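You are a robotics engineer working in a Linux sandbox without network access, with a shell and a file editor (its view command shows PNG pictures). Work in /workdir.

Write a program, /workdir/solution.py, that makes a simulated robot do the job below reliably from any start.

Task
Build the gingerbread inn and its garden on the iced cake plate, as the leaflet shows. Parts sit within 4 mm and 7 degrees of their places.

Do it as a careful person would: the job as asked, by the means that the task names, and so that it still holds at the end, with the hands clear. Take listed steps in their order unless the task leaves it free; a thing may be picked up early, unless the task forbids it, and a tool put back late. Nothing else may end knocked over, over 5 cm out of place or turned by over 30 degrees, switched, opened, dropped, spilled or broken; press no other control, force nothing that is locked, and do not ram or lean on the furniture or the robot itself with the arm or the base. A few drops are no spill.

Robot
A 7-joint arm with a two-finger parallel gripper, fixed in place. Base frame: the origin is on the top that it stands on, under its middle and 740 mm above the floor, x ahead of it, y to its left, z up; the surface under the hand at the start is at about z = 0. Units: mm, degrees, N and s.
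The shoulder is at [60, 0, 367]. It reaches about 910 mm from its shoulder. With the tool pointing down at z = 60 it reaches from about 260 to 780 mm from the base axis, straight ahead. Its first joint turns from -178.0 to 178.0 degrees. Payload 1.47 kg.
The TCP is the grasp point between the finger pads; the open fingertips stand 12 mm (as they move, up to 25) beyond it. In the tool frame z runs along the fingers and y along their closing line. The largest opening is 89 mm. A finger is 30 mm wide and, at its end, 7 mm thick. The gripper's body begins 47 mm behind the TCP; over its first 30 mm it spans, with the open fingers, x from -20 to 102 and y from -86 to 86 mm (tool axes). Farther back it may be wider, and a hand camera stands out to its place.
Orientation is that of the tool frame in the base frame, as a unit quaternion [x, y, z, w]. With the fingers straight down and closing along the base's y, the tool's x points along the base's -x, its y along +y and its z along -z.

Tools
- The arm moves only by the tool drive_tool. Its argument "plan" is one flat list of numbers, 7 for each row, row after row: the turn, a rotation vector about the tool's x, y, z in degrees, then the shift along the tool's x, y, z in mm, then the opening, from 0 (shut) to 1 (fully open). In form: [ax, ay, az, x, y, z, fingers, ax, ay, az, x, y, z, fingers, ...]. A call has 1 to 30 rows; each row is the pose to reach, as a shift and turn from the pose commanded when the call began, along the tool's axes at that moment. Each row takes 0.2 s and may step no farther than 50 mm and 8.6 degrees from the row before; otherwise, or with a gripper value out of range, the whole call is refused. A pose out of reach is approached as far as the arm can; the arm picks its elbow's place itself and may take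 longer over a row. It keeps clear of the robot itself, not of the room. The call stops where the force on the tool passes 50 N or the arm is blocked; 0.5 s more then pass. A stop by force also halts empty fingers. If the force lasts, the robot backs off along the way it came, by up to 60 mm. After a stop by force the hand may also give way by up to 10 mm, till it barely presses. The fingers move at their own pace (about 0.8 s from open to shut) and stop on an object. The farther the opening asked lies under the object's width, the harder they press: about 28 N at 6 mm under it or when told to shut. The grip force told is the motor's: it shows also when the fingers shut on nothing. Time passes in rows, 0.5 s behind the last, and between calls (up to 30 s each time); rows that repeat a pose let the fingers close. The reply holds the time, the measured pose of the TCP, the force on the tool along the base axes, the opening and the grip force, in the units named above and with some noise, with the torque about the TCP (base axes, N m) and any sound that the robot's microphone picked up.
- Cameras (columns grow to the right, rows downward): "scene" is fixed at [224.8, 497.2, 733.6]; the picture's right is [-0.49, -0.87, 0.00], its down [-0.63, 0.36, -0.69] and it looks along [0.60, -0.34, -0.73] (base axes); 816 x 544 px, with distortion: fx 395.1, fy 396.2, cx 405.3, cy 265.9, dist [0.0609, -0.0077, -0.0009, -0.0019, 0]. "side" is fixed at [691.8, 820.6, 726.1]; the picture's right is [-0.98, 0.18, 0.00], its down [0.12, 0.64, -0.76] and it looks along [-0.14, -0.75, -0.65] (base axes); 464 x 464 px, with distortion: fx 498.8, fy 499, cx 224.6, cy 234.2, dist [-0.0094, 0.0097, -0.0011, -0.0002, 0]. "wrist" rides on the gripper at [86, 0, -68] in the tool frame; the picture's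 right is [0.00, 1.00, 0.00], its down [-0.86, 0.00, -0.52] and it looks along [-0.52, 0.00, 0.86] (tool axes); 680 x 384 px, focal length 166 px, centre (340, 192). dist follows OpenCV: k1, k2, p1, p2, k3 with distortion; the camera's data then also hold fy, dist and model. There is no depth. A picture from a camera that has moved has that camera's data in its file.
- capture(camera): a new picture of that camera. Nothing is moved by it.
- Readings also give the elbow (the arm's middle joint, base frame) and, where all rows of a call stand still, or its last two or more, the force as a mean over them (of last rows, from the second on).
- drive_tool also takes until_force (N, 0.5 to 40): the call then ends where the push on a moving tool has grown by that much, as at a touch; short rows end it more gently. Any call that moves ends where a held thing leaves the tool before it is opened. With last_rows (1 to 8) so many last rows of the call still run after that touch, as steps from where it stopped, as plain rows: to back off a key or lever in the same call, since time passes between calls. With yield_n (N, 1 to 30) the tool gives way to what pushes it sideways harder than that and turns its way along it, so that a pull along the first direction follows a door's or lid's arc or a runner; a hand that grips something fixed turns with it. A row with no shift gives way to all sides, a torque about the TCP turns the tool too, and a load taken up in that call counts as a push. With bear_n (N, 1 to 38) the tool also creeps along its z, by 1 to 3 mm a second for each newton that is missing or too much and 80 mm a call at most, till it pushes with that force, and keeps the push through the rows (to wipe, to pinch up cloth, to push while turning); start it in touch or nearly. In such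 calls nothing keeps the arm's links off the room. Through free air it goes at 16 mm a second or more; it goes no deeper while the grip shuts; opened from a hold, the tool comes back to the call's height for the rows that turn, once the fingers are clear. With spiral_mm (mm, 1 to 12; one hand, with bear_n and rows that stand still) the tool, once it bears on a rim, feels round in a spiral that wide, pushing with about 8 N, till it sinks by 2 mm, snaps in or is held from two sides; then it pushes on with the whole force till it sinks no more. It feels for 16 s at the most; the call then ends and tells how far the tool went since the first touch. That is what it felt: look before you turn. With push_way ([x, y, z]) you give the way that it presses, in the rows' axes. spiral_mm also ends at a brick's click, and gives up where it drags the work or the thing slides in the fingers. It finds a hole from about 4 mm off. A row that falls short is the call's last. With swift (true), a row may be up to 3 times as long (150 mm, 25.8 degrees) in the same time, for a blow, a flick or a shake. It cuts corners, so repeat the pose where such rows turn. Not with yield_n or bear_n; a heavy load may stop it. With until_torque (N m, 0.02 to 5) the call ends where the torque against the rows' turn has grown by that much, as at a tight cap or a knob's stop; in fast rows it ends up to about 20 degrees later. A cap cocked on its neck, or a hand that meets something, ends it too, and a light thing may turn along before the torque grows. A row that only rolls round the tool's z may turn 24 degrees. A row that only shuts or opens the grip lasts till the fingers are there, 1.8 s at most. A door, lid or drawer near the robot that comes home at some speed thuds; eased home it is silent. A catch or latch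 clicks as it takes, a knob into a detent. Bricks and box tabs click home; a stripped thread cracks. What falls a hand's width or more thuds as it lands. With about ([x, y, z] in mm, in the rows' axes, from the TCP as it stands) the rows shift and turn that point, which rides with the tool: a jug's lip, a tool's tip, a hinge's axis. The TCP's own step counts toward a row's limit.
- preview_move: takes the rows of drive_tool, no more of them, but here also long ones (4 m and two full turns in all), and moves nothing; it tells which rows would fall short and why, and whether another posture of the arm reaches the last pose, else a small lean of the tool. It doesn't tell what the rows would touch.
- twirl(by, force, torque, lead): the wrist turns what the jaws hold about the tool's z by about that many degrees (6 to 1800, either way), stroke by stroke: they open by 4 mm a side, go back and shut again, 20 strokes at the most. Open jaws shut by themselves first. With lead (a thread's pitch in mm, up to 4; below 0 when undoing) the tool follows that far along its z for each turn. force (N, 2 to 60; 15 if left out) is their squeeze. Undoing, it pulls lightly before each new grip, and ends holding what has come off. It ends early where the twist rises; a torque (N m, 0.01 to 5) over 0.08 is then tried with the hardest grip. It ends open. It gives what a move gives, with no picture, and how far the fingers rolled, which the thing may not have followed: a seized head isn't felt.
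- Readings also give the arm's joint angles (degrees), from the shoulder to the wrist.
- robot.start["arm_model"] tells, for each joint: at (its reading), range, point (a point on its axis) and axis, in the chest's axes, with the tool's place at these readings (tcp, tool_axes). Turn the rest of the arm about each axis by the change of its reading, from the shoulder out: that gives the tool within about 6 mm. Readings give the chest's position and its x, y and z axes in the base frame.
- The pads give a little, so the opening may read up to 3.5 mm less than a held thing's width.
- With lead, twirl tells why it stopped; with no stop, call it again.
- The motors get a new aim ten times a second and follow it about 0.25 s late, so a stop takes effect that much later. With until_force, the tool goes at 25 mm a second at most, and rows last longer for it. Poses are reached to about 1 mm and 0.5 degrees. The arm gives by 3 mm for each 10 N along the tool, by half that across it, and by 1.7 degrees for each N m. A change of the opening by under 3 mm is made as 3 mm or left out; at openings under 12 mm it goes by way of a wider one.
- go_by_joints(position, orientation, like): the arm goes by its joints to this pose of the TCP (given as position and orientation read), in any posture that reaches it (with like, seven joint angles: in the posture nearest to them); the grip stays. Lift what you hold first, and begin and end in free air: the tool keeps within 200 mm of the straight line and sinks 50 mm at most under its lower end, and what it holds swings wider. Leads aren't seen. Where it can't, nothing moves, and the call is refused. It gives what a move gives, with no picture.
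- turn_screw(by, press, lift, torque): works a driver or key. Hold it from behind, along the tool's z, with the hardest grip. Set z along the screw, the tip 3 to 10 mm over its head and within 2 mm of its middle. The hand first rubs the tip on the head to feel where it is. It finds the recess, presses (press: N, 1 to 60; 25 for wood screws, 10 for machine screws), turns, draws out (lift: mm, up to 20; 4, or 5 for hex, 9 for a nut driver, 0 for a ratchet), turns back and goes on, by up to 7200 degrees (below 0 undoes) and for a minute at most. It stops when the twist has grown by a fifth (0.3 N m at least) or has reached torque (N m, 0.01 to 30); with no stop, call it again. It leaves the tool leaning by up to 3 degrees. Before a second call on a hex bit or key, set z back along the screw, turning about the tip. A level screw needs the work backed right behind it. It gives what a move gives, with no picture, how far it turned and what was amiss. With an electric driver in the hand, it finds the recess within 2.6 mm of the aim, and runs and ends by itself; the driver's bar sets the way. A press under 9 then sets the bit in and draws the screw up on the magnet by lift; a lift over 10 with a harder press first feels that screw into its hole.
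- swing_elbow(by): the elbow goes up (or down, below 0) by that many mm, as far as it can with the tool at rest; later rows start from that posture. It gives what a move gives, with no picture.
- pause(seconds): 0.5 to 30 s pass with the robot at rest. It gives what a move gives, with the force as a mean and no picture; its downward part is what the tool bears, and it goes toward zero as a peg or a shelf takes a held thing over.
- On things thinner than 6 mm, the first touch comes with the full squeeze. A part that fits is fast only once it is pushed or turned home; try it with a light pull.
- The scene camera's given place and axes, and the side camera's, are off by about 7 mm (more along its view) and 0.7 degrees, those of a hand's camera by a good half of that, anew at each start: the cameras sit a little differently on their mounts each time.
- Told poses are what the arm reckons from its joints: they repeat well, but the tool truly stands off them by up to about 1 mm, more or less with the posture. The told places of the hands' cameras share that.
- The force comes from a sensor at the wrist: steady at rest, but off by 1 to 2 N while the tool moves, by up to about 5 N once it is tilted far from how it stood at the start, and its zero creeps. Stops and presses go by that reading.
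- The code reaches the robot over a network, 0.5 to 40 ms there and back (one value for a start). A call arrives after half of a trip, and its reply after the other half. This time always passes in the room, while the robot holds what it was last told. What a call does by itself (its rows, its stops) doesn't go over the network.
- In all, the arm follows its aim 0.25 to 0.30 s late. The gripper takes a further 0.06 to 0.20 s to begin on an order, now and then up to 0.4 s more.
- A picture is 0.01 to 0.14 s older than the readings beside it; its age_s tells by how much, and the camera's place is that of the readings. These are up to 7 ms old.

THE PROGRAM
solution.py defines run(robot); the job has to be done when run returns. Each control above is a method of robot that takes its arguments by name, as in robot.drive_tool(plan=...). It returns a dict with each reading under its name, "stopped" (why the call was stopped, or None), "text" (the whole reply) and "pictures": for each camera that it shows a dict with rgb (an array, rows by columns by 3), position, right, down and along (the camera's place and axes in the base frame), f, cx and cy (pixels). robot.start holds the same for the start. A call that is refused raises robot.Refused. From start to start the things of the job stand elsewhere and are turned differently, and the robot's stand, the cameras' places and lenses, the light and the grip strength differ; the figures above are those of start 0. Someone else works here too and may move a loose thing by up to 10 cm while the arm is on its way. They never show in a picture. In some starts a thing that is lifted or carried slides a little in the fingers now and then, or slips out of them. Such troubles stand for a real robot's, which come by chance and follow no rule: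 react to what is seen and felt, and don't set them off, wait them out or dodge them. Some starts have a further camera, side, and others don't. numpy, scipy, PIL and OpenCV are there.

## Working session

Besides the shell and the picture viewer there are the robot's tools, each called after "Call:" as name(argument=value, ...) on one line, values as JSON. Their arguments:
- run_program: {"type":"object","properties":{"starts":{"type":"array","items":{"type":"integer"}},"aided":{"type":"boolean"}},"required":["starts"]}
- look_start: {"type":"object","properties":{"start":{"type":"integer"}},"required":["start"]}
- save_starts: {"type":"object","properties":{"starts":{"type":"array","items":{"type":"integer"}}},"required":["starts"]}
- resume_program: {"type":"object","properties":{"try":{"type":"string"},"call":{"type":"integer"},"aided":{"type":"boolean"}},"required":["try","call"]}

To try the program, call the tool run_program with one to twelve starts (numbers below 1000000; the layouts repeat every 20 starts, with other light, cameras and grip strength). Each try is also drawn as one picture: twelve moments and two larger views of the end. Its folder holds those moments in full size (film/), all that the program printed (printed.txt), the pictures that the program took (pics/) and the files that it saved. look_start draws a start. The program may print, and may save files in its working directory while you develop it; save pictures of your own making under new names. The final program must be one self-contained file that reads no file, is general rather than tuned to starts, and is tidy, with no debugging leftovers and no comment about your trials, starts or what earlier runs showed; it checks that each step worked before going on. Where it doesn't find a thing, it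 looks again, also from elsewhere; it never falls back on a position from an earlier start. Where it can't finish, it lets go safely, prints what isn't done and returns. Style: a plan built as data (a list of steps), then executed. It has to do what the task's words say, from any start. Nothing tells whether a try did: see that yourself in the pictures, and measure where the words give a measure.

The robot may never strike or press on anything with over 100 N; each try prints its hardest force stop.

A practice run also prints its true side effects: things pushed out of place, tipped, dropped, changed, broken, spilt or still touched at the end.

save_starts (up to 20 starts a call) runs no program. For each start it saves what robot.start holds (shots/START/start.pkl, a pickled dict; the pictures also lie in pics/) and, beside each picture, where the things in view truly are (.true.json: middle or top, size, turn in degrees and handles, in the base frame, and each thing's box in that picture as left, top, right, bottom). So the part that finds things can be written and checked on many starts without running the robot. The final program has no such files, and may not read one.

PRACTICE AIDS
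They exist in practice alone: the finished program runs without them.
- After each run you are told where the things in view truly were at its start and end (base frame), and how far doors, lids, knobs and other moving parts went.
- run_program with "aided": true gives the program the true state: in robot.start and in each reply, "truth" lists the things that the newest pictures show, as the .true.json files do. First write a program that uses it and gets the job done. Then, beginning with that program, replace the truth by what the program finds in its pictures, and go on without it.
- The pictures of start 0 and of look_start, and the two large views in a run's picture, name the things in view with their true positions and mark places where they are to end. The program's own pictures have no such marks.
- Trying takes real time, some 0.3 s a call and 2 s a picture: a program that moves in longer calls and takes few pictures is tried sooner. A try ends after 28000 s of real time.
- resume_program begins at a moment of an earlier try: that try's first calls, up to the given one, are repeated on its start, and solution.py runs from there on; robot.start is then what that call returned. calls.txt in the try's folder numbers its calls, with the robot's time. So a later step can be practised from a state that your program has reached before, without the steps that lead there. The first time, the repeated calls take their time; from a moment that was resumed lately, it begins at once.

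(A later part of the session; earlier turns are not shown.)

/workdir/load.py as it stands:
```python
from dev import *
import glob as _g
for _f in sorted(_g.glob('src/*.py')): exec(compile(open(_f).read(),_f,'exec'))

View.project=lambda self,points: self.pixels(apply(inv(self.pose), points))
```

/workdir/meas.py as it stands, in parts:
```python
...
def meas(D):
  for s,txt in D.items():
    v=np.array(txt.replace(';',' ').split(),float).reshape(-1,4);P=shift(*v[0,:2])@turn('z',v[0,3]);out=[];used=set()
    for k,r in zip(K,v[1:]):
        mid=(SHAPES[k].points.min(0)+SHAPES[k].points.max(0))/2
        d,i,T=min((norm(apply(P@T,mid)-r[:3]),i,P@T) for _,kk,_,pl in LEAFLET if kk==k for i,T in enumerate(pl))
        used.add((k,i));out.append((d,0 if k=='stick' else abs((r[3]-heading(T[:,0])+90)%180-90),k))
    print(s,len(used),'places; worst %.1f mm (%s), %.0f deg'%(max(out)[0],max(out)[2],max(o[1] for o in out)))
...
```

```bash
cd /workdir; export OMP_NUM_THREADS=1; cat meas.py; cat > m35.py <<'E'
from meas import *
meas({
120:"559 43 29 135;573 -21 60 45;567 49 93 135;506 46 126 -135;613 -76 68 -135;612 -76 76 135;561 178 48 134;496 57 60 45;503 -14 93 135;564 -11 126 -135;441 98 68 -136;440 98 76 -46;695 42 48 134;498 161 61 -45;647 91 60 179;608 130 60 -151",
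121:"249 438 29 96;221 380 60 6;260 439 93 96;219 394 126 6;218 313 68 6;218 313 76 96;335 543 48 96;209 490 60 -174;170 430 93 96;210 475 126 6;193 556 68 6;193 556 76 95;354 353 48 96;277 571 61 96;348 420 60 96;342 476 60 126",
122:"360 349 29 91;325 294 60 1;369 349 93 91;326 308 126 -179;317 227 68 1;316 227 76 91;455 446 48 91;324 403 60 1;280 348 93 91;325 389 126 1;313 471 68 1;312 471 76 91;457 256 48 91;398 479 61 91;457 324 60 91;455 379 60 121",
123:"325 -348 29 0;270 -312 60 -91;324 -358 93 -1;284 -312 126 -91;203 -302 68 -91;203 -301 76 -1;419 -445 48 0;380 -313 60 -91;325 -268 93 179;365 -312 126 -91;448 -303 68 -91;448 -303 76 -1;230 -443 48 179;453 -389 61 -1;297 -443 60 30;353 -444 60 75",
124:"423 -309 29 -7;373 -268 60 -97;422 -319 93 -7;386 -270 126 83;308 -250 68 -97;307 -250 76 -7;506 -415 48 -6;482 -281 60 -97;432 -229 93 -7;467 -279 126 -97;550 -279 68 -97;550 -280 76 -7;318 -393 48 -7;547 -364 61 -7;384 -401 60 -7;440 -407 60 24",
125:"579 84 29 140;599 21 60 50;586 90 93 140;526 82 126 -130;644 -30 68 -130;644 -29 76 -40;569 217 48 140;515 92 60 50;529 22 93 140;588 30 126 -130;457 128 68 -131;457 127 76 -41;713 95 48 140;508 196 61 -40;663 138 60 -175;619 174 60 -145",
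126:"523 28 29 40;458 19 60 -50;529 20 93 40;469 28 126 -50;401 -17 68 -50;401 -17 76 40;657 17 48 40;542 90 60 -50;471 88 93 40;530 81 126 130;586 142 68 -50;586 142 76 40;512 -107 48 40;646 81 61 41;564 -62 60 40;606 -27 60 71",
127:"510 36 29 48;447 18 60 -43;518 28 93 47;457 29 126 -43;395 -24 68 -43;559 158 76 48;644 42 48 48;522 99 60 -43;451 89 93 48;511 90 126 137;559 157 68 -42;395 -24 76 47;518 -99 48 47;626 105 61 48;562 -49 60 48;600 -7 60 78",
128:"285 -408 29 2;229 -374 60 -88;286 -418 93 1;244 -374 126 92;161 -366 68 -88;162 -366 76 -178;381 -501 48 2;339 -371 60 -88;283 -328 93 1;325 -372 126 -88;406 -360 68 -88;406 -359 76 2;193 -506 48 -178;414 -444 61 2;260 -504 60 32;315 -502 60 76",
129:"401 -337 29 3;344 -305 60 -86;401 -348 93 -177;358 -305 126 -87;276 -300 68 -86;276 -300 76 4;501 -427 48 3;454 -299 60 -86;396 -258 93 3;439 -299 126 -87;520 -285 68 -87;520 -285 76 4;311 -439 48 3;530 -369 61 3;378 -435 60 34;434 -431 60 49",
130:"552 -10 29 138;569 -72 60 -132;559 -2 93 138;498 -8 126 -132;613 -125 68 -132;613 -125 76 138;547 125 48 138;488 1 60 48;498 -69 93 138;559 -63 126 -132;432 39 68 -132;432 40 76 138;686 -3 48 -42;485 106 61 -42;638 42 60 -158;596 80 60 -147",
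131:"377 350 29 93;346 293 60 3;388 350 93 -87;344 307 126 3;339 226 68 3;339 227 76 93;468 451 48 93;339 403 60 3;297 345 93 93;340 388 126 -177;325 469 68 3;326 469 76 93;478 261 48 93;410 480 61 93;474 328 60 123;471 383 60 139"})
E
python3 m35.py; cat meas3.py fin.py; for s in 120 121 122 123 124 125 126 127 128 129 130 131; do python3 meas3.py 035_start$s; done; python3 fin.py 035_start12{0,1,2,3,4,5}; cp v/a.png v/b.png; python3 fin.py 035_start1{26,27,28,29,30,31}
```

```text
from load import *
K=['wall','gable','roof','split fir','pointed fir','fence']*2+['sign','stick','stick']
def meas(D):
  for s,txt in D.items():
    v=np.array(txt.replace(';',' ').split(),float).reshape(-1,4);P=shift(*v[0,:2])@turn('z',v[0,3]);out=[];used=set()
    for k,r in zip(K,v[1:]):
        mid=(SHAPES[k].points.min(0)+SHAPES[k].points.max(0))/2
        d,i,T=min((norm(apply(P@T,mid)-r[:3]),i,P@T) for _,kk,_,pl in LEAFLET if kk==k for i,T in enumerate(pl))
        used.add((k,i));out.append((d,0 if k=='stick' else abs((r[3]-heading(T[:,0])+90)%180-90),k))
    print(s,len(used),'places; worst %.1f mm (%s), %.0f deg'%(max(out)[0],max(out)[2],max(o[1] for o in out)))
if __name__=='__main__': meas({
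70:"552 -10 29 138;569 -73 60 -132;559 -3 93 138;498 -9 126 -132;611 -125 68 -132;610 -125 76 138;547 125 48 137;487 1 60 48;498 -69 93 138;558 -65 126 -132;432 38 68 -133;431 39 76 -43;686 -2 48 -42;483 106 61 -42;637 42 60 0;595 80 60 0",
71:"377 350 29 93;345 294 60 3;388 351 93 -87;345 308 126 3;339 227 68 3;326 470 76 93;467 451 48 93;340 404 60 3;297 346 93 93;339 389 126 -177;325 470 68 3;339 226 76 93;478 261 48 93;410 480 61 93;474 329 60 0;471 383 60 0",
72:"559 9 29 140;579 -53 60 -130;566 16 93 140;505 7 126 -130;623 -103 68 -130;624 -104 76 140;547 143 48 140;494 17 60 50;508 -53 93 141;568 -45 126 -130;436 53 68 -130;436 53 76 -39;693 22 48 140;486 122 61 -39;642 65 60 0;598 100 60 0",
73:"357 -374 29 5;299 -344 60 -84;357 -384 93 6;313 -344 126 96;231 -341 68 -85;232 -341 76 5;461 -460 48 5;408 -334 60 -84;348 -294 93 6;393 -334 126 -84;474 -317 68 -85;474 -317 76 5;271 -478 48 5;488 -402 61 5;339 -472 60 0;394 -466 60 0",
74:"333 -377 29 -2;280 -340 60 -93;332 -388 93 -3;293 -341 126 88;213 -327 68 -92;213 -328 76 177;424 -477 48 -3;389 -345 60 -93;336 -298 93 -2;375 -343 126 88;457 -337 68 -93;457 -337 76 -3;233 -469 48 -3;459 -423 61 -3;301 -472 60 0;356 -474 60 0",
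75:"329 -397 29 2;273 -363 60 -89;329 -406 93 2;287 -362 126 -88;206 -355 68 -88;206 -355 76 2;428 -489 48 2;383 -360 60 -89;327 -316 93 2;369 -360 126 -88;451 -348 68 -89;451 -348 76 1;237 -495 48 -178;458 -433 61 2;305 -494 60 0;360 -491 60 0",
76:"579 95 29 141;600 33 60 51;586 102 93 141;526 92 126 -129;647 -17 68 -129;647 -18 76 -39;566 229 48 141;514 102 60 51;529 32 93 141;588 40 126 -129;457 136 68 -129;456 136 76 -39;714 109 48 142;505 207 61 -39;662 152 60 0;618 186 60 0",
77:"388 348 29 87;350 296 60 -3;399 348 93 -93;353 310 126 177;337 229 68 -4;337 229 76 87;489 438 48 87;357 406 60 -3;308 354 93 87;355 392 126 -3;350 472 68 -3;350 472 76 87;479 248 48 87;435 475 61 87;482 315 60 0;486 372 60 0",
78:"412 -360 29 1;357 -326 60 -89;413 -370 93 1;371 -327 126 91;290 -319 68 -89;534 -311 76 1;510 -453 48 1;467 -323 60 -89;411 -280 93 1;452 -324 126 91;534 -312 68 -89;289 -319 76 2;321 -459 48 1;542 -397 61 1;386 -457 60 0;442 -455 60 0",
79:"585 12 29 131;596 -52 60 41;594 18 93 131;531 17 126 -139;631 -108 68 -139;631 -108 76 132;595 147 48 131;523 30 60 41;526 -41 93 132;585 -43 126 -139;472 74 68 -139;472 74 76 -48;720 4 48 131;531 135 61 -48;676 55 60 0;639 97 60 0",
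80:"559 43 29 135;573 -21 60 45;567 49 93 135;505 45 126 -135;613 -76 68 -136;613 -76 76 134;561 178 48 134;496 57 60 45;502 -14 93 135;563 -12 126 -136;442 98 68 -135;441 98 76 -45;694 42 48 134;498 162 61 134;648 90 60 0;608 130 60 0"})
120 15 places; worst 1.9 mm (fence), 1 deg
121 15 places; worst 2.7 mm (sign), 1 deg
122 15 places; worst 1.7 mm (stick), 0 deg
123 15 places; worst 1.8 mm (fence), 1 deg
124 15 places; worst 1.8 mm (sign), 1 deg
125 15 places; worst 1.9 mm (roof), 1 deg
126 15 places; worst 1.9 mm (roof), 1 deg
127 15 places; worst 2.3 mm (wall), 1 deg
128 15 places; worst 2.4 mm (fence), 1 deg
129 15 places; worst 2.2 mm (split fir), 1 deg
130 15 places; worst 2.4 mm (pointed fir), 0 deg
131 15 places; worst 1.7 mm (gable), 0 deg
from rp import *
np.set_printoptions(precision=1,suppress=True,linewidth=200)
for d in sorted(glob.glob(f'runs/{sys.argv[1]}*')):
    R=Run(d[5:]);b=R.b;C=[c for c in R.pics if 'wrist' in R.pics[c]]
    V0=[R.view(0,c) for c in('wrist','scene')];b.board.local=b.plate.local=find_board(V0)[1]
    V=[R.view(c) for c in C[:6]];adjust(V[:1],b.bodies(),{b.board:ROUGH,b.plate:ROUGH},(16,10,5))
    adjust(V,b.bodies(),{b.plate:FLAT,b.arm.mount:MOUNT_ERROR,**{v.carrier:ARM_ERROR for v in V}},(16,8,4,2,2));adjust(V,b.bodies(),{b.board:ROUGH},(12,6,3,2))
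    free=list(b.parts);pl={}
    for _,k,st,places in LEAFLET:
        for T in places:
            p=next(p for p in free if (p.kind,p.stuff)==(k,st));free.remove(p);p.local,p.parent=T,b.plate;pl[p]=T
    V=[R.view(c) for c in C[-3:]];ps=[p for p in b.parts if p.kind in('gumdrop','ridge','roof')]
    adjust(V,b.bodies(),{b.plate:LEVEL,**{v.carrier:ARM_ERROR for v in V},**{p:(4,4,4,3,3,3) for p in ps}},(5,3,2,2))
    print(d[9:],' '.join(f"{p.name[:3]} {apply(p.local,p.middle)-apply(pl[p],p.middle)}"+(f" {tilt(p.local):.0f}°" if p.kind=='gumdrop' else f" {np.degrees(np.arccos(min(1,abs(p.local[:3,0]@pl[p][:3,0])))):.0f}°") for p in ps))
import sys,glob,cv2,numpy as np,pickle,json,os
from load import *
ims=[]
for d in sorted(sum((glob.glob(f'runs/{a}*') for a in sys.argv[1:]),[])):
    fs=sorted(glob.glob(d+'/pics/*wrist.png'),key=lambda f:int(os.path.basename(f).split('_')[0]))[-3:]
    row=[cv2.imread(f) for f in fs]
    im=np.hstack([r[20:300,160:520] for r in row]);cv2.putText(im,d[9:],(5,20),0,.7,(0,255,255),2);ims.append(im)
cv2.imwrite('v/a.png',np.vstack(ims))
start120 roo [-1.6  0.2  1.4] 1° roo [-0.5 -0.3  1.1] 1° rid [-1.7 -0.7  3.4] 3° yel [ 0.  -0.6 -2.7] 1° ora [-0.7 -0.6 -1.6] 1° red [ 0.5 -0.5 -2.7] 0° pur [ 0.2 -0.2 -2.7] 0°
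start121 roo [-1.   0.6  0.9] 0° roo [0.2 0.1 0.9] 0° rid [-0.1 -0.3  2.7] 1° yel [ 0.9 -0.2 -1.9] 1° ora [-0.1 -0.1 -1. ] 1° red [ 0.5 -0.2 -2. ] 0° pur [-0.2 -0.5 -1.5] 0°
start122 roo [-0.9 -0.5  1.7] 1° roo [0.2 0.1 1.6] 1° rid [-0.1 -0.1  2.4] 0° yel [ 0.2 -0.  -1.6] 0° ora [-0.2 -0.3 -1.4] 0° red [-0.2  0.2 -1.6] 1° pur [-0.7  0.1 -1.6] 0°
start123 roo [-1.8  0.4  1.5] 1° roo [-0.5  0.4  1. ] 0° rid [-0.9  0.   2. ] 0° yel [ 0.2 -0.  -1.1] 0° ora [ 0.4  0.3 -0.9] 1° red [ 0.2 -0.5 -0.9] 1° pur [-0.2  0.4 -1.2] 1°
start124 roo [-1.1  0.5  1.3] 1° roo [-0.1 -0.2  1.6] 1° rid [-0.2 -1.   3.2] 2° yel [ 0.2  0.3 -2.2] 1° ora [-0.2  0.4 -2.1] 1° red [ 0.5 -0.1 -2. ] 0° pur [-0.3  0.1 -2.1] 1°
start125 roo [-1.7 -0.1  0.8] 0° roo [-0.3  0.   1.4] 0° rid [-1.1 -0.3  2.1] 0° yel [ 0.5 -0.5 -1.8] 1° ora [-0.2  0.  -0.8] 0° red [ 0.2 -0.6 -1.4] 2° pur [-0.7  0.3 -1.1] 1°
start126 roo [-1.1  0.5  0.8] 0° roo [ 0.2 -0.6  0.9] 0° rid [-0.1  0.   2.8] 1° yel [ 0.5 -0.4 -0.9] 1° ora [-0.3 -0.7 -0.9] 0° red [ 0.2 -0.1 -2. ] 0° pur [ 0.3 -0.1 -2.2] 1°
start127 roo [-1.2  0.4  1.9] 1° roo [0.1 0.1 1.2] 0° rid [-0.5  0.5  2.2] 0° yel [ 0.5 -0.3 -0.7] 1° ora [-0.7 -0.1 -1.2] 1° red [ 0.9 -0.2 -0.9] 0° pur [-0.2 -0.3 -1.2] 2°
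start128 roo [-0.3 -0.6  1.2] 1° roo [1.  0.3 1. ] 0° rid [ 0.5 -0.7  1.7] 0° yel [ 0.5 -0.4 -1.4] 1° ora [-0.1 -0.7 -1.6] 1° red [ 0.9 -0.4 -0.6] 1° pur [-0.6  0.5 -1.2] 1°
start129 roo [-1.   0.9  0.9] 0° roo [0.7 0.3 0.9] 0° rid [ 0.  -0.9  2.6] 1° yel [ 0.1  0.3 -2.4] 1° ora [-0.1 -0.1 -1.4] 1° red [ 1.2 -0.5 -1.5] 1° pur [-0.4 -0.2 -2. ] 0°
start130 roo [-0.6 -0.   1. ] 0° roo [ 0.6 -0.1  0.9] 1° rid [-0.2  0.2  2.6] 1° yel [ 0.6 -0.2 -2.1] 0° ora [-0.7 -0.7 -0.3] 0° red [ 0.4 -0.4 -1.7] 1° pur [-0.5  0.  -1.8] 1°
start131 roo [-1.6 -0.4  0.9] 0° roo [-0.5  0.3  1. ] 0° rid [-0.5  0.1  2.7] 1° yel [ 0.   0.4 -1.5] 1° ora [-0.3  0.3 -1.3] 1° red [-0.   0.4 -1.3] 1° pur [ 0.1  0.2 -0.9] 2°
```

View /workdir/v/b.png

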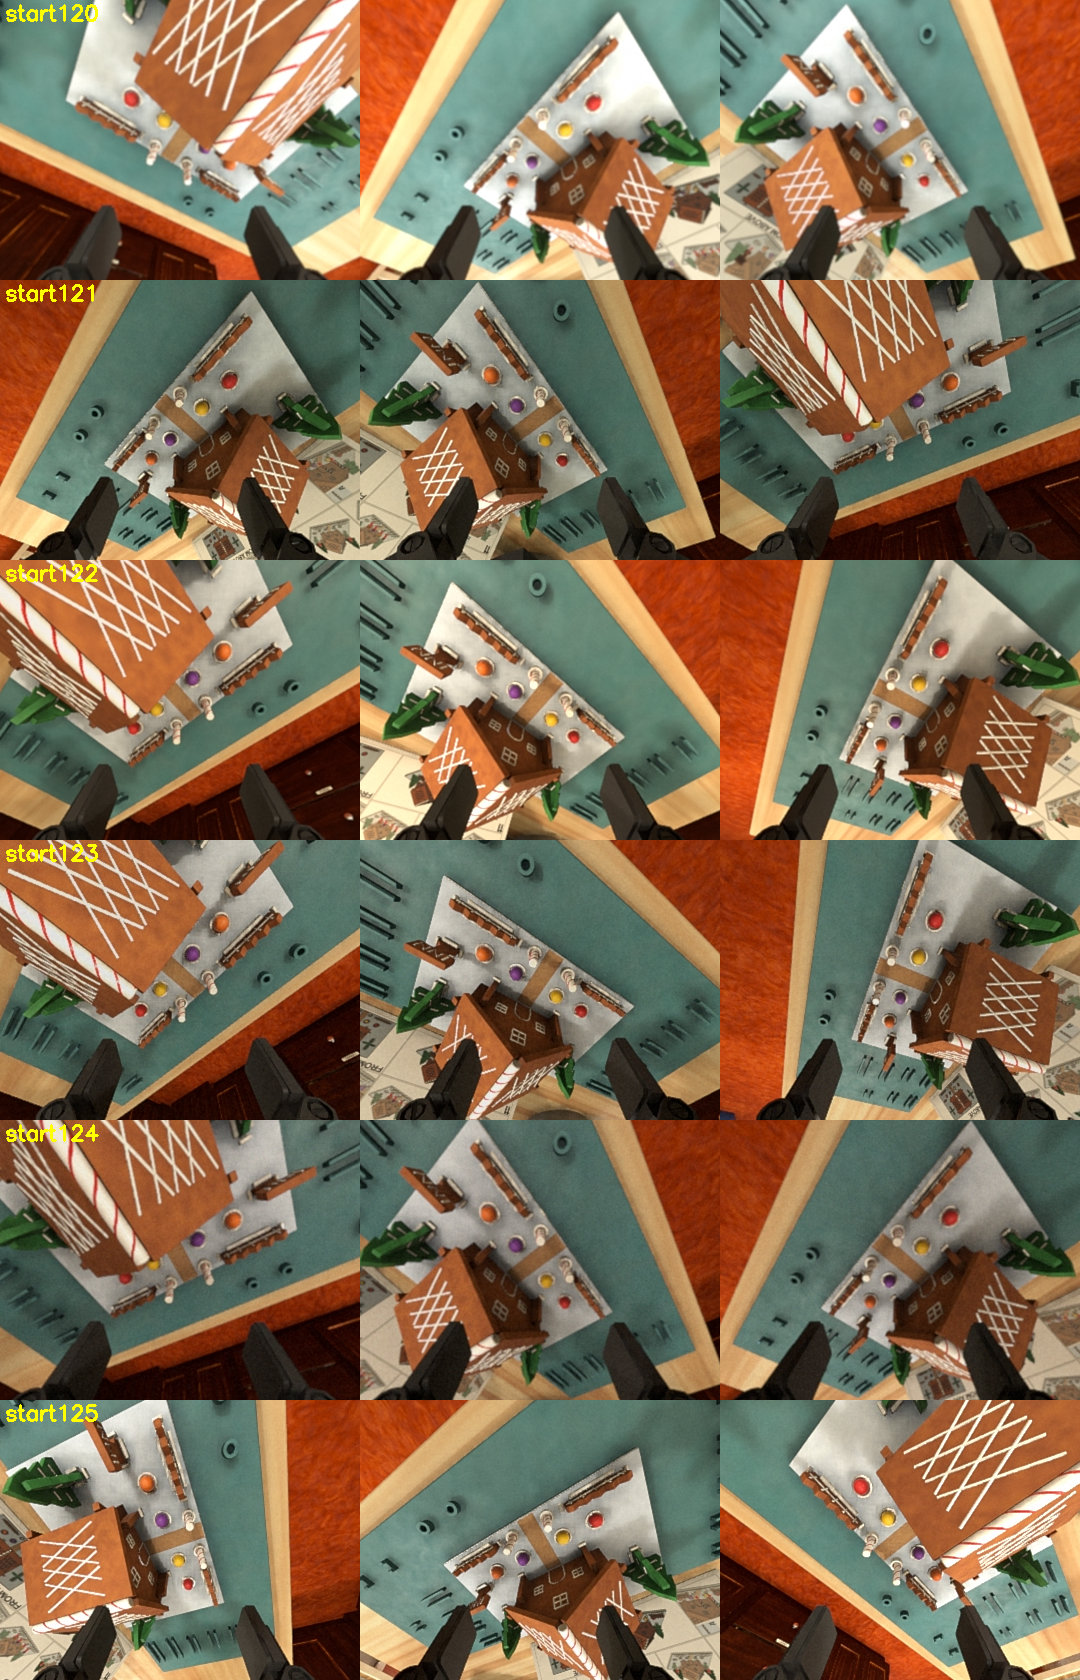

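View /workdir/v/a.png

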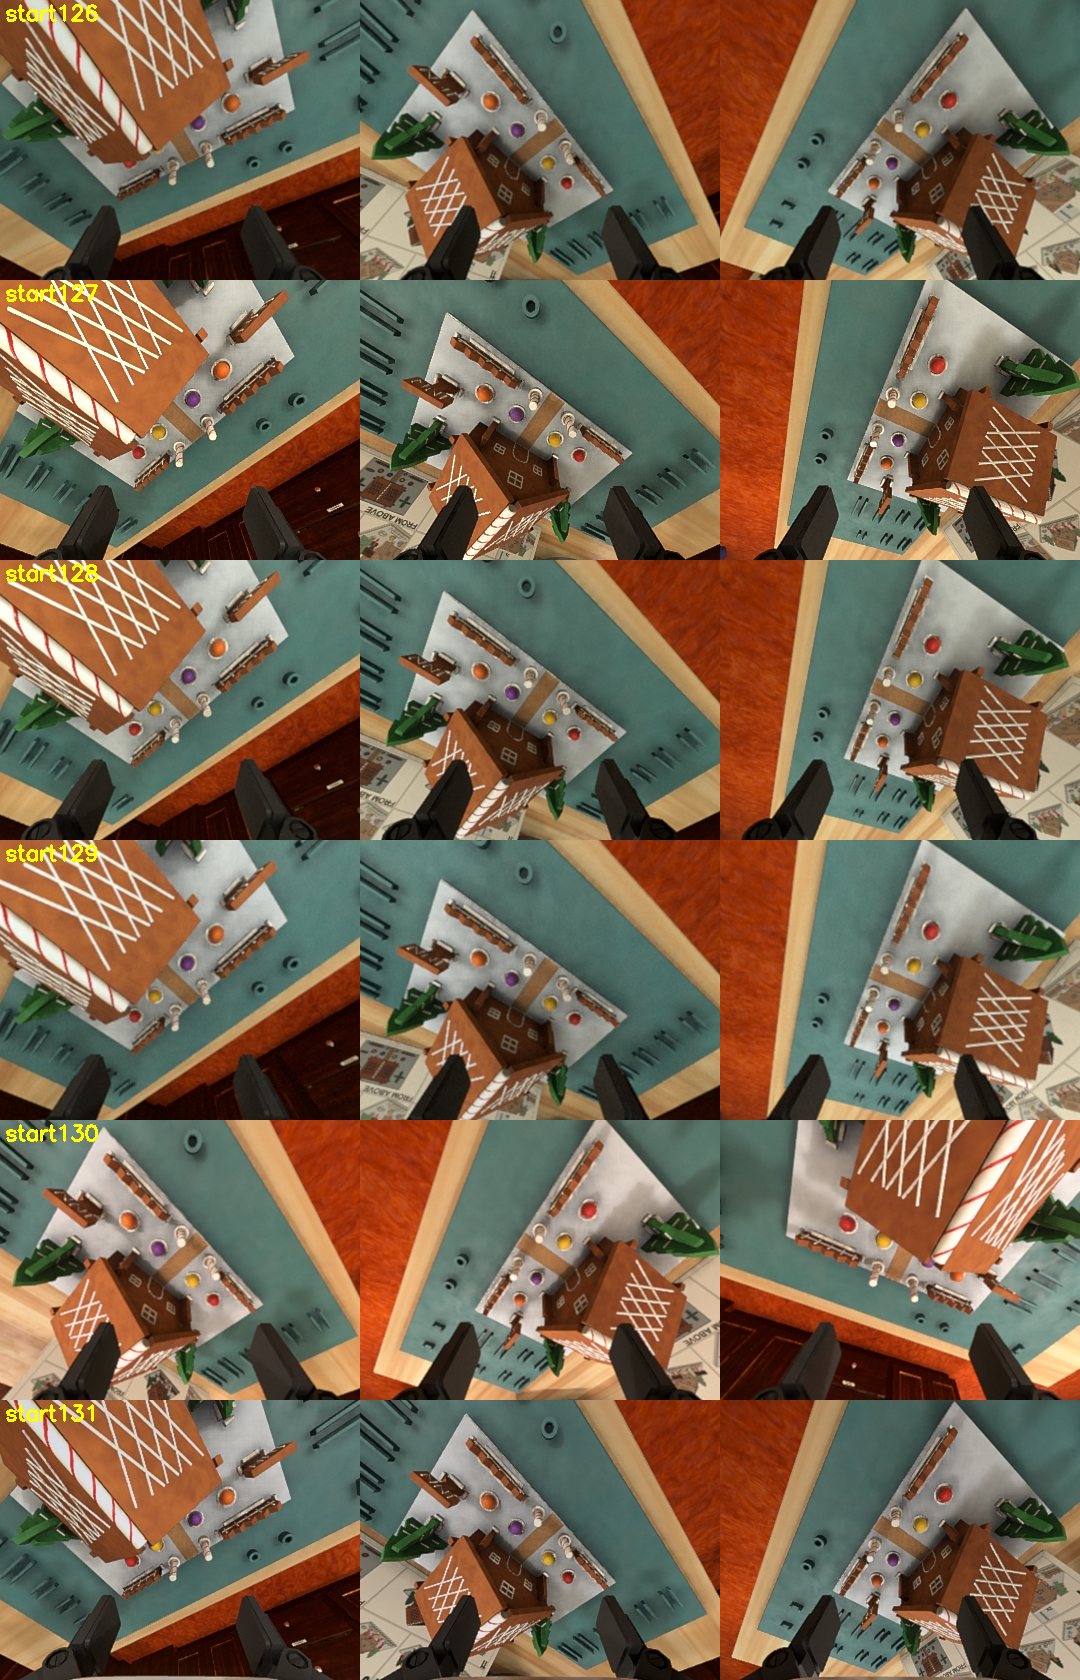

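View /workdir/runs/035_start120/film.png

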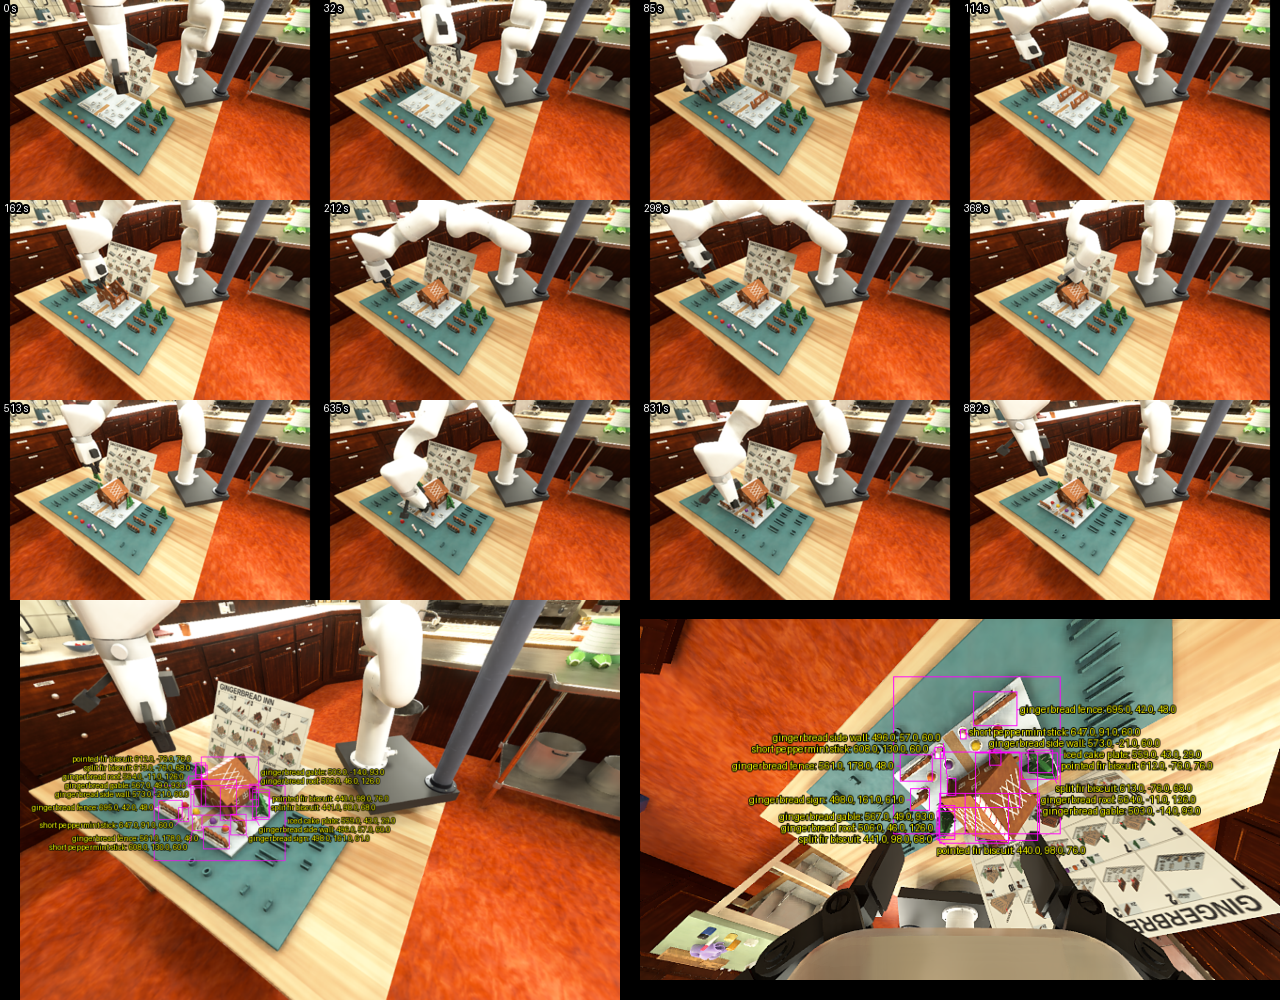

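Call:
run_program(starts=[132,133,134,135,136,137,138,139])

```text
start 132: the program ran to its end; ended at 1012 s after 507 calls; force stops 0; side effects: none; picture: runs/036_start132/film.png
truly, at the start (base frame, mm): iced cake plate middle [559.0, 9.0, 29.0], turned 140.0 degrees; gingerbread side wall middle [847.0, -81.0, 44.0], turned 140.0 degrees; gingerbread gable middle [714.0, -241.0, 77.0], turned 140.0 degrees; gingerbread roof middle [781.0, -161.0, 62.0], turned 140.0 degrees; split fir biscuit middle [359.0, 122.0, 52.0], turned 140.0 degrees; pointed fir biscuit middle [326.0, 82.0, 60.0], turned 140.0 degrees; gingerbread fence middle [385.0, 168.0, 32.0], turned 140.0 degrees; gingerbread side wall middle [881.0, -41.0, 44.0], turned 140.0 degrees; gingerbread gable middle [748.0, -201.0, 77.0], turned 140.0 degrees; gingerbread roof middle [814.0, -121.0, 62.0], turned 140.0 degrees; split fir biscuit middle [282.0, 185.0, 52.0], turned 140.0 degrees; pointed fir biscuit middle [249.0, 145.0, 60.0], turned 140.0 degrees; gingerbread fence middle [418.0, 208.0, 32.0], turned 140.0 degrees; gingerbread sign middle [317.0, 243.0, 45.0], turned 140.0 degrees; short peppermint stick middle [602.0, 194.0, 44.0], turned 140.0 degrees; short peppermint stick middle [560.0, 229.0, 44.0], turned 140.0 degrees
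truly, at the end (base frame, mm): iced cake plate middle [559.0, 9.0, 29.0], turned 140.0 degrees; gingerbread side wall middle [578.0, -53.0, 60.0], turned -130.0 degrees; gingerbread gable middle [565.0, 16.0, 93.0], turned 140.0 degrees; gingerbread roof middle [505.0, 8.0, 126.0], turned -130.0 degrees; split fir biscuit middle [624.0, -103.0, 68.0], turned -130.0 degrees; pointed fir biscuit middle [624.0, -103.0, 76.0], turned 140.0 degrees; gingerbread fence middle [547.0, 143.0, 48.0], turned 140.0 degrees; gingerbread side wall middle [494.0, 18.0, 60.0], turned 50.0 degrees; gingerbread gable middle [507.0, -53.0, 93.0], turned 140.0 degrees; gingerbread roof middle [567.0, -44.0, 126.0], turned -130.0 degrees; split fir biscuit middle [436.0, 53.0, 68.0], turned -130.0 degrees; pointed fir biscuit middle [435.0, 54.0, 76.0], turned 140.0 degrees; gingerbread fence middle [694.0, 22.0, 48.0], turned -40.0 degrees; gingerbread sign middle [485.0, 122.0, 61.0], turned -40.0 degrees; short peppermint stick middle [641.0, 65.0, 60.0], turned -163.0 degrees; short peppermint stick middle [598.0, 101.0, 60.0], turned -145.0 degrees
With 4 of 20 parts in place: the roof didn't go home.
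With 4 of 20 parts in place: the roof didn't go home.

start 133: the program ran to its end; ended at 705 s after 369 calls; force stops 0; side effects: none; picture: runs/036_start133/film.png
truly, at the start (base frame, mm): iced cake plate middle [357.0, -374.0, 29.0], turned 5.0 degrees; gingerbread side wall middle [89.0, -515.0, 44.0], turned 5.0 degrees; gingerbread gable middle [69.0, -308.0, 77.0], turned 5.0 degrees; gingerbread roof middle [79.0, -411.0, 62.0], turned 5.0 degrees; split fir biscuit middle [577.0, -312.0, 52.0], turned 5.0 degrees; pointed fir biscuit middle [572.0, -260.0, 60.0], turned 5.0 degrees; gingerbread fence middle [592.0, -362.0, 32.0], turned 5.0 degrees; gingerbread side wall middle [94.0, -567.0, 44.0], turned 5.0 degrees; gingerbread gable middle [74.0, -360.0, 77.0], turned 5.0 degrees; gingerbread roof middle [84.0, -463.0, 62.0], turned 5.0 degrees; split fir biscuit middle [676.0, -302.0, 52.0], turned 5.0 degrees; pointed fir biscuit middle [671.0, -250.0, 60.0], turned 5.0 degrees; gingerbread fence middle [597.0, -414.0, 32.0], turned 5.0 degrees; gingerbread sign middle [693.0, -367.0, 45.0], turned 5.0 degrees; short peppermint stick middle [458.0, -535.0, 44.0], turned 5.0 degrees; short peppermint stick middle [512.0, -530.0, 44.0], turned 5.0 degrees
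truly, at the end (base frame, mm): iced cake plate middle [357.0, -374.0, 29.0], turned 5.0 degrees; gingerbread side wall middle [298.0, -345.0, 60.0], turned -85.0 degrees; gingerbread gable middle [357.0, -385.0, 93.0], turned 6.0 degrees; gingerbread roof middle [312.0, -343.0, 126.0], turned -85.0 degrees; split fir biscuit middle [231.0, -341.0, 68.0], turned -85.0 degrees; pointed fir biscuit middle [231.0, -341.0, 76.0], turned -175.0 degrees; gingerbread fence middle [461.0, -460.0, 48.0], turned 5.0 degrees; gingerbread side wall middle [408.0, -334.0, 60.0], turned -85.0 degrees; gingerbread gable middle [349.0, -295.0, 93.0], turned 5.0 degrees; gingerbread roof middle [393.0, -336.0, 126.0], turned 95.0 degrees; split fir biscuit middle [474.0, -317.0, 68.0], turned -85.0 degrees; pointed fir biscuit middle [474.0, -318.0, 76.0], turned 5.0 degrees; gingerbread fence middle [271.0, -479.0, 48.0], turned -175.0 degrees; gingerbread sign middle [488.0, -401.0, 61.0], turned 5.0 degrees; short peppermint stick middle [339.0, -472.0, 60.0], turned 36.0 degrees; short peppermint stick middle [394.0, -466.0, 60.0], turned 80.0 degrees

start 134: the program ran to its end; ended at 733 s after 377 calls; force stops 0; side effects: none; picture: runs/036_start134/film.png
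truly, at the start (base frame, mm): iced cake plate middle [333.0, -377.0, 29.0], turned -2.0 degrees; gingerbread side wall middle [48.0, -480.0, 44.0], turned -2.0 degrees; gingerbread gable middle [57.0, -272.0, 77.0], turned -2.0 degrees; gingerbread roof middle [53.0, -376.0, 62.0], turned -2.0 degrees; split fir biscuit middle [559.0, -345.0, 52.0], turned -2.0 degrees; pointed fir biscuit middle [561.0, -294.0, 60.0], turned -2.0 degrees; gingerbread fence middle [567.0, -398.0, 32.0], turned -2.0 degrees; gingerbread side wall middle [46.0, -532.0, 44.0], turned -2.0 degrees; gingerbread gable middle [55.0, -324.0, 77.0], turned -2.0 degrees; gingerbread roof middle [50.0, -428.0, 62.0], turned -2.0 degrees; split fir biscuit middle [659.0, -350.0, 52.0], turned -2.0 degrees; pointed fir biscuit middle [661.0, -298.0, 60.0], turned -2.0 degrees; gingerbread fence middle [565.0, -450.0, 32.0], turned -2.0 degrees; gingerbread sign middle [666.0, -416.0, 45.0], turned -2.0 degrees; short peppermint stick middle [411.0, -550.0, 44.0], turned -2.0 degrees; short peppermint stick middle [466.0, -553.0, 44.0], turned -2.0 degrees
truly, at the end (base frame, mm): iced cake plate middle [333.0, -377.0, 29.0], turned -2.0 degrees; gingerbread side wall middle [279.0, -340.0, 60.0], turned -92.0 degrees; gingerbread gable middle [332.0, -387.0, 93.0], turned 178.0 degrees; gingerbread roof middle [293.0, -341.0, 126.0], turned 88.0 degrees; split fir biscuit middle [212.0, -327.0, 68.0], turned -93.0 degrees; pointed fir biscuit middle [212.0, -327.0, 76.0], turned 177.0 degrees; gingerbread fence middle [423.0, -476.0, 48.0], turned -2.0 degrees; gingerbread side wall middle [389.0, -345.0, 60.0], turned -92.0 degrees; gingerbread gable middle [336.0, -298.0, 93.0],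 turned -2.0 degrees; gingerbread roof middle [375.0, -344.0, 126.0], turned 88.0 degrees; split fir biscuit middle [456.0, -338.0, 68.0], turned -92.0 degrees; pointed fir biscuit middle [457.0, -338.0, 76.0], turned -2.0 degrees; gingerbread fence middle [234.0, -469.0, 48.0], turned 177.0 degrees; gingerbread sign middle [459.0, -423.0, 61.0], turned -2.0 degrees; short peppermint stick middle [301.0, -471.0, 60.0], turned 28.0 degrees; short peppermint stick middle [356.0, -474.0, 60.0], turned 73.0 degrees

start 135: the program ran to its end; ended at 880 s after 467 calls; force stops 0; side effects: none; picture: runs/036_start135/film.png
truly, at the start (base frame, mm): iced cake plate middle [330.0, -397.0, 29.0], turned 2.0 degrees; gingerbread side wall middle [53.0, -520.0, 44.0], turned 2.0 degrees; gingerbread gable middle [47.0, -312.0, 77.0], turned 2.0 degrees; gingerbread roof middle [50.0, -416.0, 62.0], turned 2.0 degrees; split fir biscuit middle [553.0, -349.0, 52.0], turned 2.0 degrees; pointed fir biscuit middle [552.0, -297.0, 60.0], turned 2.0 degrees; gingerbread fence middle [565.0, -401.0, 32.0], turned 2.0 degrees; gingerbread side wall middle [55.0, -572.0, 44.0], turned 2.0 degrees; gingerbread gable middle [48.0, -364.0, 77.0], turned 2.0 degrees; gingerbread roof middle [52.0, -468.0, 62.0], turned 2.0 degrees; split fir biscuit middle [653.0, -346.0, 52.0], turned 2.0 degrees; pointed fir biscuit middle [652.0, -294.0, 60.0], turned 2.0 degrees; gingerbread fence middle [566.0, -452.0, 32.0], turned 2.0 degrees; gingerbread sign middle [665.0, -412.0, 45.0], turned 2.0 degrees; short peppermint stick middle [420.0, -564.0, 44.0], turned 2.0 degrees; short peppermint stick middle [475.0, -562.0, 44.0], turned 2.0 degrees
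truly, at the end (base frame, mm): iced cake plate middle [330.0, -397.0, 29.0], turned 2.0 degrees; gingerbread side wall middle [273.0, -363.0, 60.0], turned -89.0 degrees; gingerbread gable middle [329.0, -407.0, 93.0], turned 2.0 degrees; gingerbread roof middle [287.0, -364.0, 126.0], turned 92.0 degrees; split fir biscuit middle [206.0, -355.0, 68.0], turned -88.0 degrees; pointed fir biscuit middle [206.0, -355.0, 76.0], turned -179.0 degrees; gingerbread fence middle [428.0, -490.0, 48.0], turned 2.0 degrees; gingerbread side wall middle [383.0, -360.0, 60.0], turned -88.0 degrees; gingerbread gable middle [327.0, -316.0, 93.0], turned -178.0 degrees; gingerbread roof middle [368.0, -360.0, 126.0], turned -88.0 degrees; split fir biscuit middle [450.0, -348.0, 68.0], turned -88.0 degrees; pointed fir biscuit middle [449.0, -348.0, 76.0], turned 2.0 degrees; gingerbread fence middle [237.0, -495.0, 48.0], turned 1.0 degrees; gingerbread sign middle [459.0, -433.0, 61.0], turned 2.0 degrees; short peppermint stick middle [305.0, -493.0, 60.0], turned 32.0 degrees; short peppermint stick middle [360.0, -491.0, 60.0], turned 77.0 degrees
With 16 of 20 parts in place: the fence didn't go home.

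start 136: the program ran to its end; ended at 718 s after 370 calls; force stops 0; side effects: none; picture: runs/036_start136/film.png
truly, at the start (base frame, mm): iced cake plate middle [579.0, 95.0, 29.0], turned 141.0 degrees; gingerbread side wall middle [869.0, 7.0, 44.0], turned 141.0 degrees; gingerbread gable middle [738.0, -154.0, 77.0], turned 141.0 degrees; gingerbread roof middle [804.0, -73.0, 62.0], turned 141.0 degrees; split fir biscuit middle [379.0, 205.0, 52.0], turned 141.0 degrees; pointed fir biscuit middle [346.0, 164.0, 60.0], turned 141.0 degrees; gingerbread fence middle [404.0, 251.0, 32.0], turned 141.0 degrees; gingerbread side wall middle [902.0, 48.0, 44.0], turned 141.0 degrees; gingerbread gable middle [771.0, -114.0, 77.0], turned 141.0 degrees; gingerbread roof middle [837.0, -33.0, 62.0], turned 141.0 degrees; split fir biscuit middle [301.0, 268.0, 52.0], turned 141.0 degrees; pointed fir biscuit middle [268.0, 227.0, 60.0], turned 141.0 degrees; gingerbread fence middle [437.0, 292.0, 32.0], turned 141.0 degrees; gingerbread sign middle [335.0, 325.0, 45.0], turned 141.0 degrees; short peppermint stick middle [621.0, 280.0, 44.0], turned 141.0 degrees; short peppermint stick middle [578.0, 315.0, 44.0], turned 141.0 degrees
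truly, at the end (base frame, mm): iced cake plate middle [579.0, 95.0, 29.0], turned 141.0 degrees; gingerbread side wall middle [600.0, 33.0, 60.0], turned 51.0 degrees; gingerbread gable middle [586.0, 102.0, 93.0], turned 141.0 degrees; gingerbread roof middle [526.0, 92.0, 126.0], turned -129.0 degrees; split fir biscuit middle [646.0, -17.0, 68.0], turned -129.0 degrees; pointed fir biscuit middle [645.0, -16.0, 76.0], turned 141.0 degrees; gingerbread fence middle [565.0, 230.0, 48.0], turned 141.0 degrees; gingerbread side wall middle [515.0, 102.0, 60.0], turned 51.0 degrees; gingerbread gable middle [530.0, 32.0, 93.0], turned 141.0 degrees; gingerbread roof middle [589.0, 40.0, 126.0], turned -129.0 degrees; split fir biscuit middle [457.0, 136.0, 68.0], turned -129.0 degrees; pointed fir biscuit middle [456.0, 136.0, 76.0], turned -39.0 degrees; gingerbread fence middle [714.0, 109.0, 48.0], turned 141.0 degrees; gingerbread sign middle [506.0, 205.0, 61.0], turned -39.0 degrees; short peppermint stick middle [662.0, 151.0, 60.0], turned -174.0 degrees; short peppermint stick middle [618.0, 186.0, 60.0], turned -144.0 degrees

start 137: the program ran to its end; ended at 687 s after 365 calls; force stops 0; side effects: none; picture: runs/036_start137/film.png
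truly, at the start (base frame, mm): iced cake plate middle [388.0, 348.0, 29.0], turned 87.0 degrees; gingerbread side wall middle [487.0, 62.0, 44.0], turned 87.0 degrees; gingerbread gable middle [280.0, 74.0, 77.0], turned 87.0 degrees; gingerbread roof middle [383.0, 68.0, 62.0], turned 87.0 degrees; split fir biscuit middle [360.0, 575.0, 52.0], turned 87.0 degrees; pointed fir biscuit middle [308.0, 578.0, 60.0], turned 87.0 degrees; gingerbread fence middle [412.0, 582.0, 32.0], turned 87.0 degrees; gingerbread side wall middle [539.0, 59.0, 44.0], turned 87.0 degrees; gingerbread gable middle [332.0, 71.0, 77.0], turned 87.0 degrees; gingerbread roof middle [435.0, 65.0, 62.0], turned 87.0 degrees; split fir biscuit middle [365.0, 675.0, 52.0], turned 87.0 degrees; pointed fir biscuit middle [313.0, 678.0, 60.0], turned 87.0 degrees; gingerbread fence middle [464.0, 579.0, 32.0], turned 87.0 degrees; gingerbread sign middle [432.0, 681.0, 45.0], turned 87.0 degrees; short peppermint stick middle [563.0, 424.0, 44.0], turned 87.0 degrees; short peppermint stick middle [566.0, 479.0, 44.0], turned 87.0 degrees
truly, at the end (base frame, mm): iced cake plate middle [388.0, 348.0, 29.0], turned 87.0 degrees; gingerbread side wall middle [351.0, 296.0, 60.0], turned -3.0 degrees; gingerbread gable middle [398.0, 348.0, 93.0], turned 87.0 degrees; gingerbread roof middle [352.0, 310.0, 126.0], turned -3.0 degrees; split fir biscuit middle [337.0, 229.0, 68.0], turned -3.0 degrees; pointed fir biscuit middle [337.0, 229.0, 76.0], turned 87.0 degrees; gingerbread fence middle [489.0, 437.0, 48.0], turned 87.0 degrees; gingerbread side wall middle [357.0, 406.0, 60.0], turned -3.0 degrees; gingerbread gable middle [309.0, 353.0, 93.0], turned 87.0 degrees; gingerbread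 roof middle [354.0, 391.0, 126.0], turned -3.0 degrees; split fir biscuit middle [350.0, 473.0, 68.0], turned -3.0 degrees; pointed fir biscuit middle [350.0, 473.0, 76.0], turned 87.0 degrees; gingerbread fence middle [479.0, 249.0, 48.0], turned 87.0 degrees; gingerbread sign middle [435.0, 474.0, 61.0], turned 87.0 degrees; short peppermint stick middle [483.0, 315.0, 60.0], turned 87.0 degrees; short peppermint stick middle [485.0, 371.0, 60.0], turned 117.0 degrees

start 138: the program ran to its end; ended at 706 s after 368 calls; force stops 0; side effects: none; picture: runs/036_start138/film.png
truly, at the start (base frame, mm): iced cake plate middle [412.0, -360.0, 29.0], turned 1.0 degrees; gingerbread side wall middle [135.0, -482.0, 44.0], turned 1.0 degrees; gingerbread gable middle [130.0, -274.0, 77.0], turned 1.0 degrees; gingerbread roof middle [133.0, -378.0, 62.0], turned 1.0 degrees; split fir biscuit middle [636.0, -313.0, 52.0], turned 1.0 degrees; pointed fir biscuit middle [635.0, -261.0, 60.0], turned 1.0 degrees; gingerbread fence middle [648.0, -365.0, 32.0], turned 1.0 degrees; gingerbread side wall middle [137.0, -534.0, 44.0], turned 1.0 degrees; gingerbread gable middle [131.0, -326.0, 77.0], turned 1.0 degrees; gingerbread roof middle [134.0, -430.0, 62.0], turned 1.0 degrees; split fir biscuit middle [736.0, -310.0, 52.0], turned 1.0 degrees; pointed fir biscuit middle [735.0, -258.0, 60.0], turned 1.0 degrees; gingerbread fence middle [649.0, -417.0, 32.0], turned 1.0 degrees; gingerbread sign middle [748.0, -376.0, 45.0], turned 1.0 degrees; short peppermint stick middle [502.0, -528.0, 44.0], turned 1.0 degrees; short peppermint stick middle [557.0, -526.0, 44.0], turned 1.0 degrees
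truly, at the end (base frame, mm): iced cake plate middle [412.0, -360.0, 29.0], turned 1.0 degrees; gingerbread side wall middle [356.0, -326.0, 60.0], turned -89.0 degrees; gingerbread gable middle [413.0, -370.0, 93.0], turned 1.0 degrees; gingerbread roof middle [371.0, -326.0, 126.0], turned -89.0 degrees; split fir biscuit middle [289.0, -318.0, 68.0], turned -89.0 degrees; pointed fir biscuit middle [288.0, -318.0, 76.0], turned 2.0 degrees; gingerbread fence middle [510.0, -453.0, 48.0], turned 1.0 degrees; gingerbread side wall middle [466.0, -324.0, 60.0], turned -89.0 degrees; gingerbread gable middle [411.0, -281.0, 93.0], turned 1.0 degrees; gingerbread roof middle [452.0, -324.0, 126.0], turned 91.0 degrees; split fir biscuit middle [533.0, -311.0, 68.0], turned -89.0 degrees; pointed fir biscuit middle [533.0, -312.0, 76.0], turned 2.0 degrees; gingerbread fence middle [320.0, -458.0, 48.0], turned 1.0 degrees; gingerbread sign middle [542.0, -397.0, 61.0], turned 1.0 degrees; short peppermint stick middle [387.0, -457.0, 60.0], turned 31.0 degrees; short peppermint stick middle [442.0, -454.0, 60.0], turned 2.0 degrees

start 139: the program ran to its end; ended at 740 s after 380 calls; force stops 0; side effects: none; picture: runs/036_start139/film.png
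truly, at the start (base frame, mm): iced cake plate middle [585.0, 12.0, 29.0], turned 131.0 degrees; gingerbread side wall middle [856.0, -123.0, 44.0], turned 131.0 degrees; gingerbread gable middle [699.0, -259.0, 77.0], turned 131.0 degrees; gingerbread roof middle [778.0, -191.0, 62.0], turned 131.0 degrees; split fir biscuit middle [406.0, 155.0, 52.0], turned 131.0 degrees; pointed fir biscuit middle [367.0, 121.0, 60.0], turned 131.0 degrees; gingerbread fence middle [439.0, 197.0, 32.0], turned 131.0 degrees; gingerbread side wall middle [895.0, -88.0, 44.0], turned 131.0 degrees; gingerbread gable middle [739.0, -225.0, 77.0], turned 131.0 degrees; gingerbread roof middle [817.0, -157.0, 62.0], turned 131.0 degrees; split fir biscuit middle [340.0, 230.0, 52.0], turned 131.0 degrees; pointed fir biscuit middle [301.0, 196.0, 60.0], turned 131.0 degrees; gingerbread fence middle [478.0, 231.0, 32.0], turned 131.0 degrees; gingerbread sign middle [383.0, 281.0, 45.0], turned 131.0 degrees; short peppermint stick middle [657.0, 188.0, 44.0], turned 131.0 degrees; short peppermint stick middle [621.0, 230.0, 44.0], turned 131.0 degrees
truly, at the end (base frame, mm): iced cake plate middle [585.0, 12.0, 29.0], turned 131.0 degrees; gingerbread side wall middle [595.0, -51.0, 60.0], turned 41.0 degrees; gingerbread gable middle [592.0, 19.0, 93.0], turned 131.0 degrees; gingerbread roof middle [532.0, 20.0, 126.0], turned -139.0 degrees; split fir biscuit middle [632.0, -108.0, 68.0], turned -139.0 degrees; pointed fir biscuit middle [632.0, -108.0, 76.0], turned 131.0 degrees; gingerbread fence middle [595.0, 147.0, 48.0], turned 131.0 degrees; gingerbread side wall middle [523.0, 31.0, 60.0], turned 41.0 degrees; gingerbread gable middle [525.0, -40.0, 93.0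], turned 132.0 degrees; gingerbread roof middle [586.0, -41.0, 126.0], turned -139.0 degrees; split fir biscuit middle [471.0, 75.0, 68.0], turned -139.0 degrees; pointed fir biscuit middle [470.0, 75.0, 76.0], turned -49.0 degrees; gingerbread fence middle [720.0, 4.0, 48.0], turned 131.0 degrees; gingerbread sign middle [531.0, 135.0, 61.0], turned -49.0 degrees; short peppermint stick middle [676.0, 55.0, 60.0], turned 176.0 degrees; short peppermint stick middle [639.0, 97.0, 60.0], turned -154.0 degrees
```

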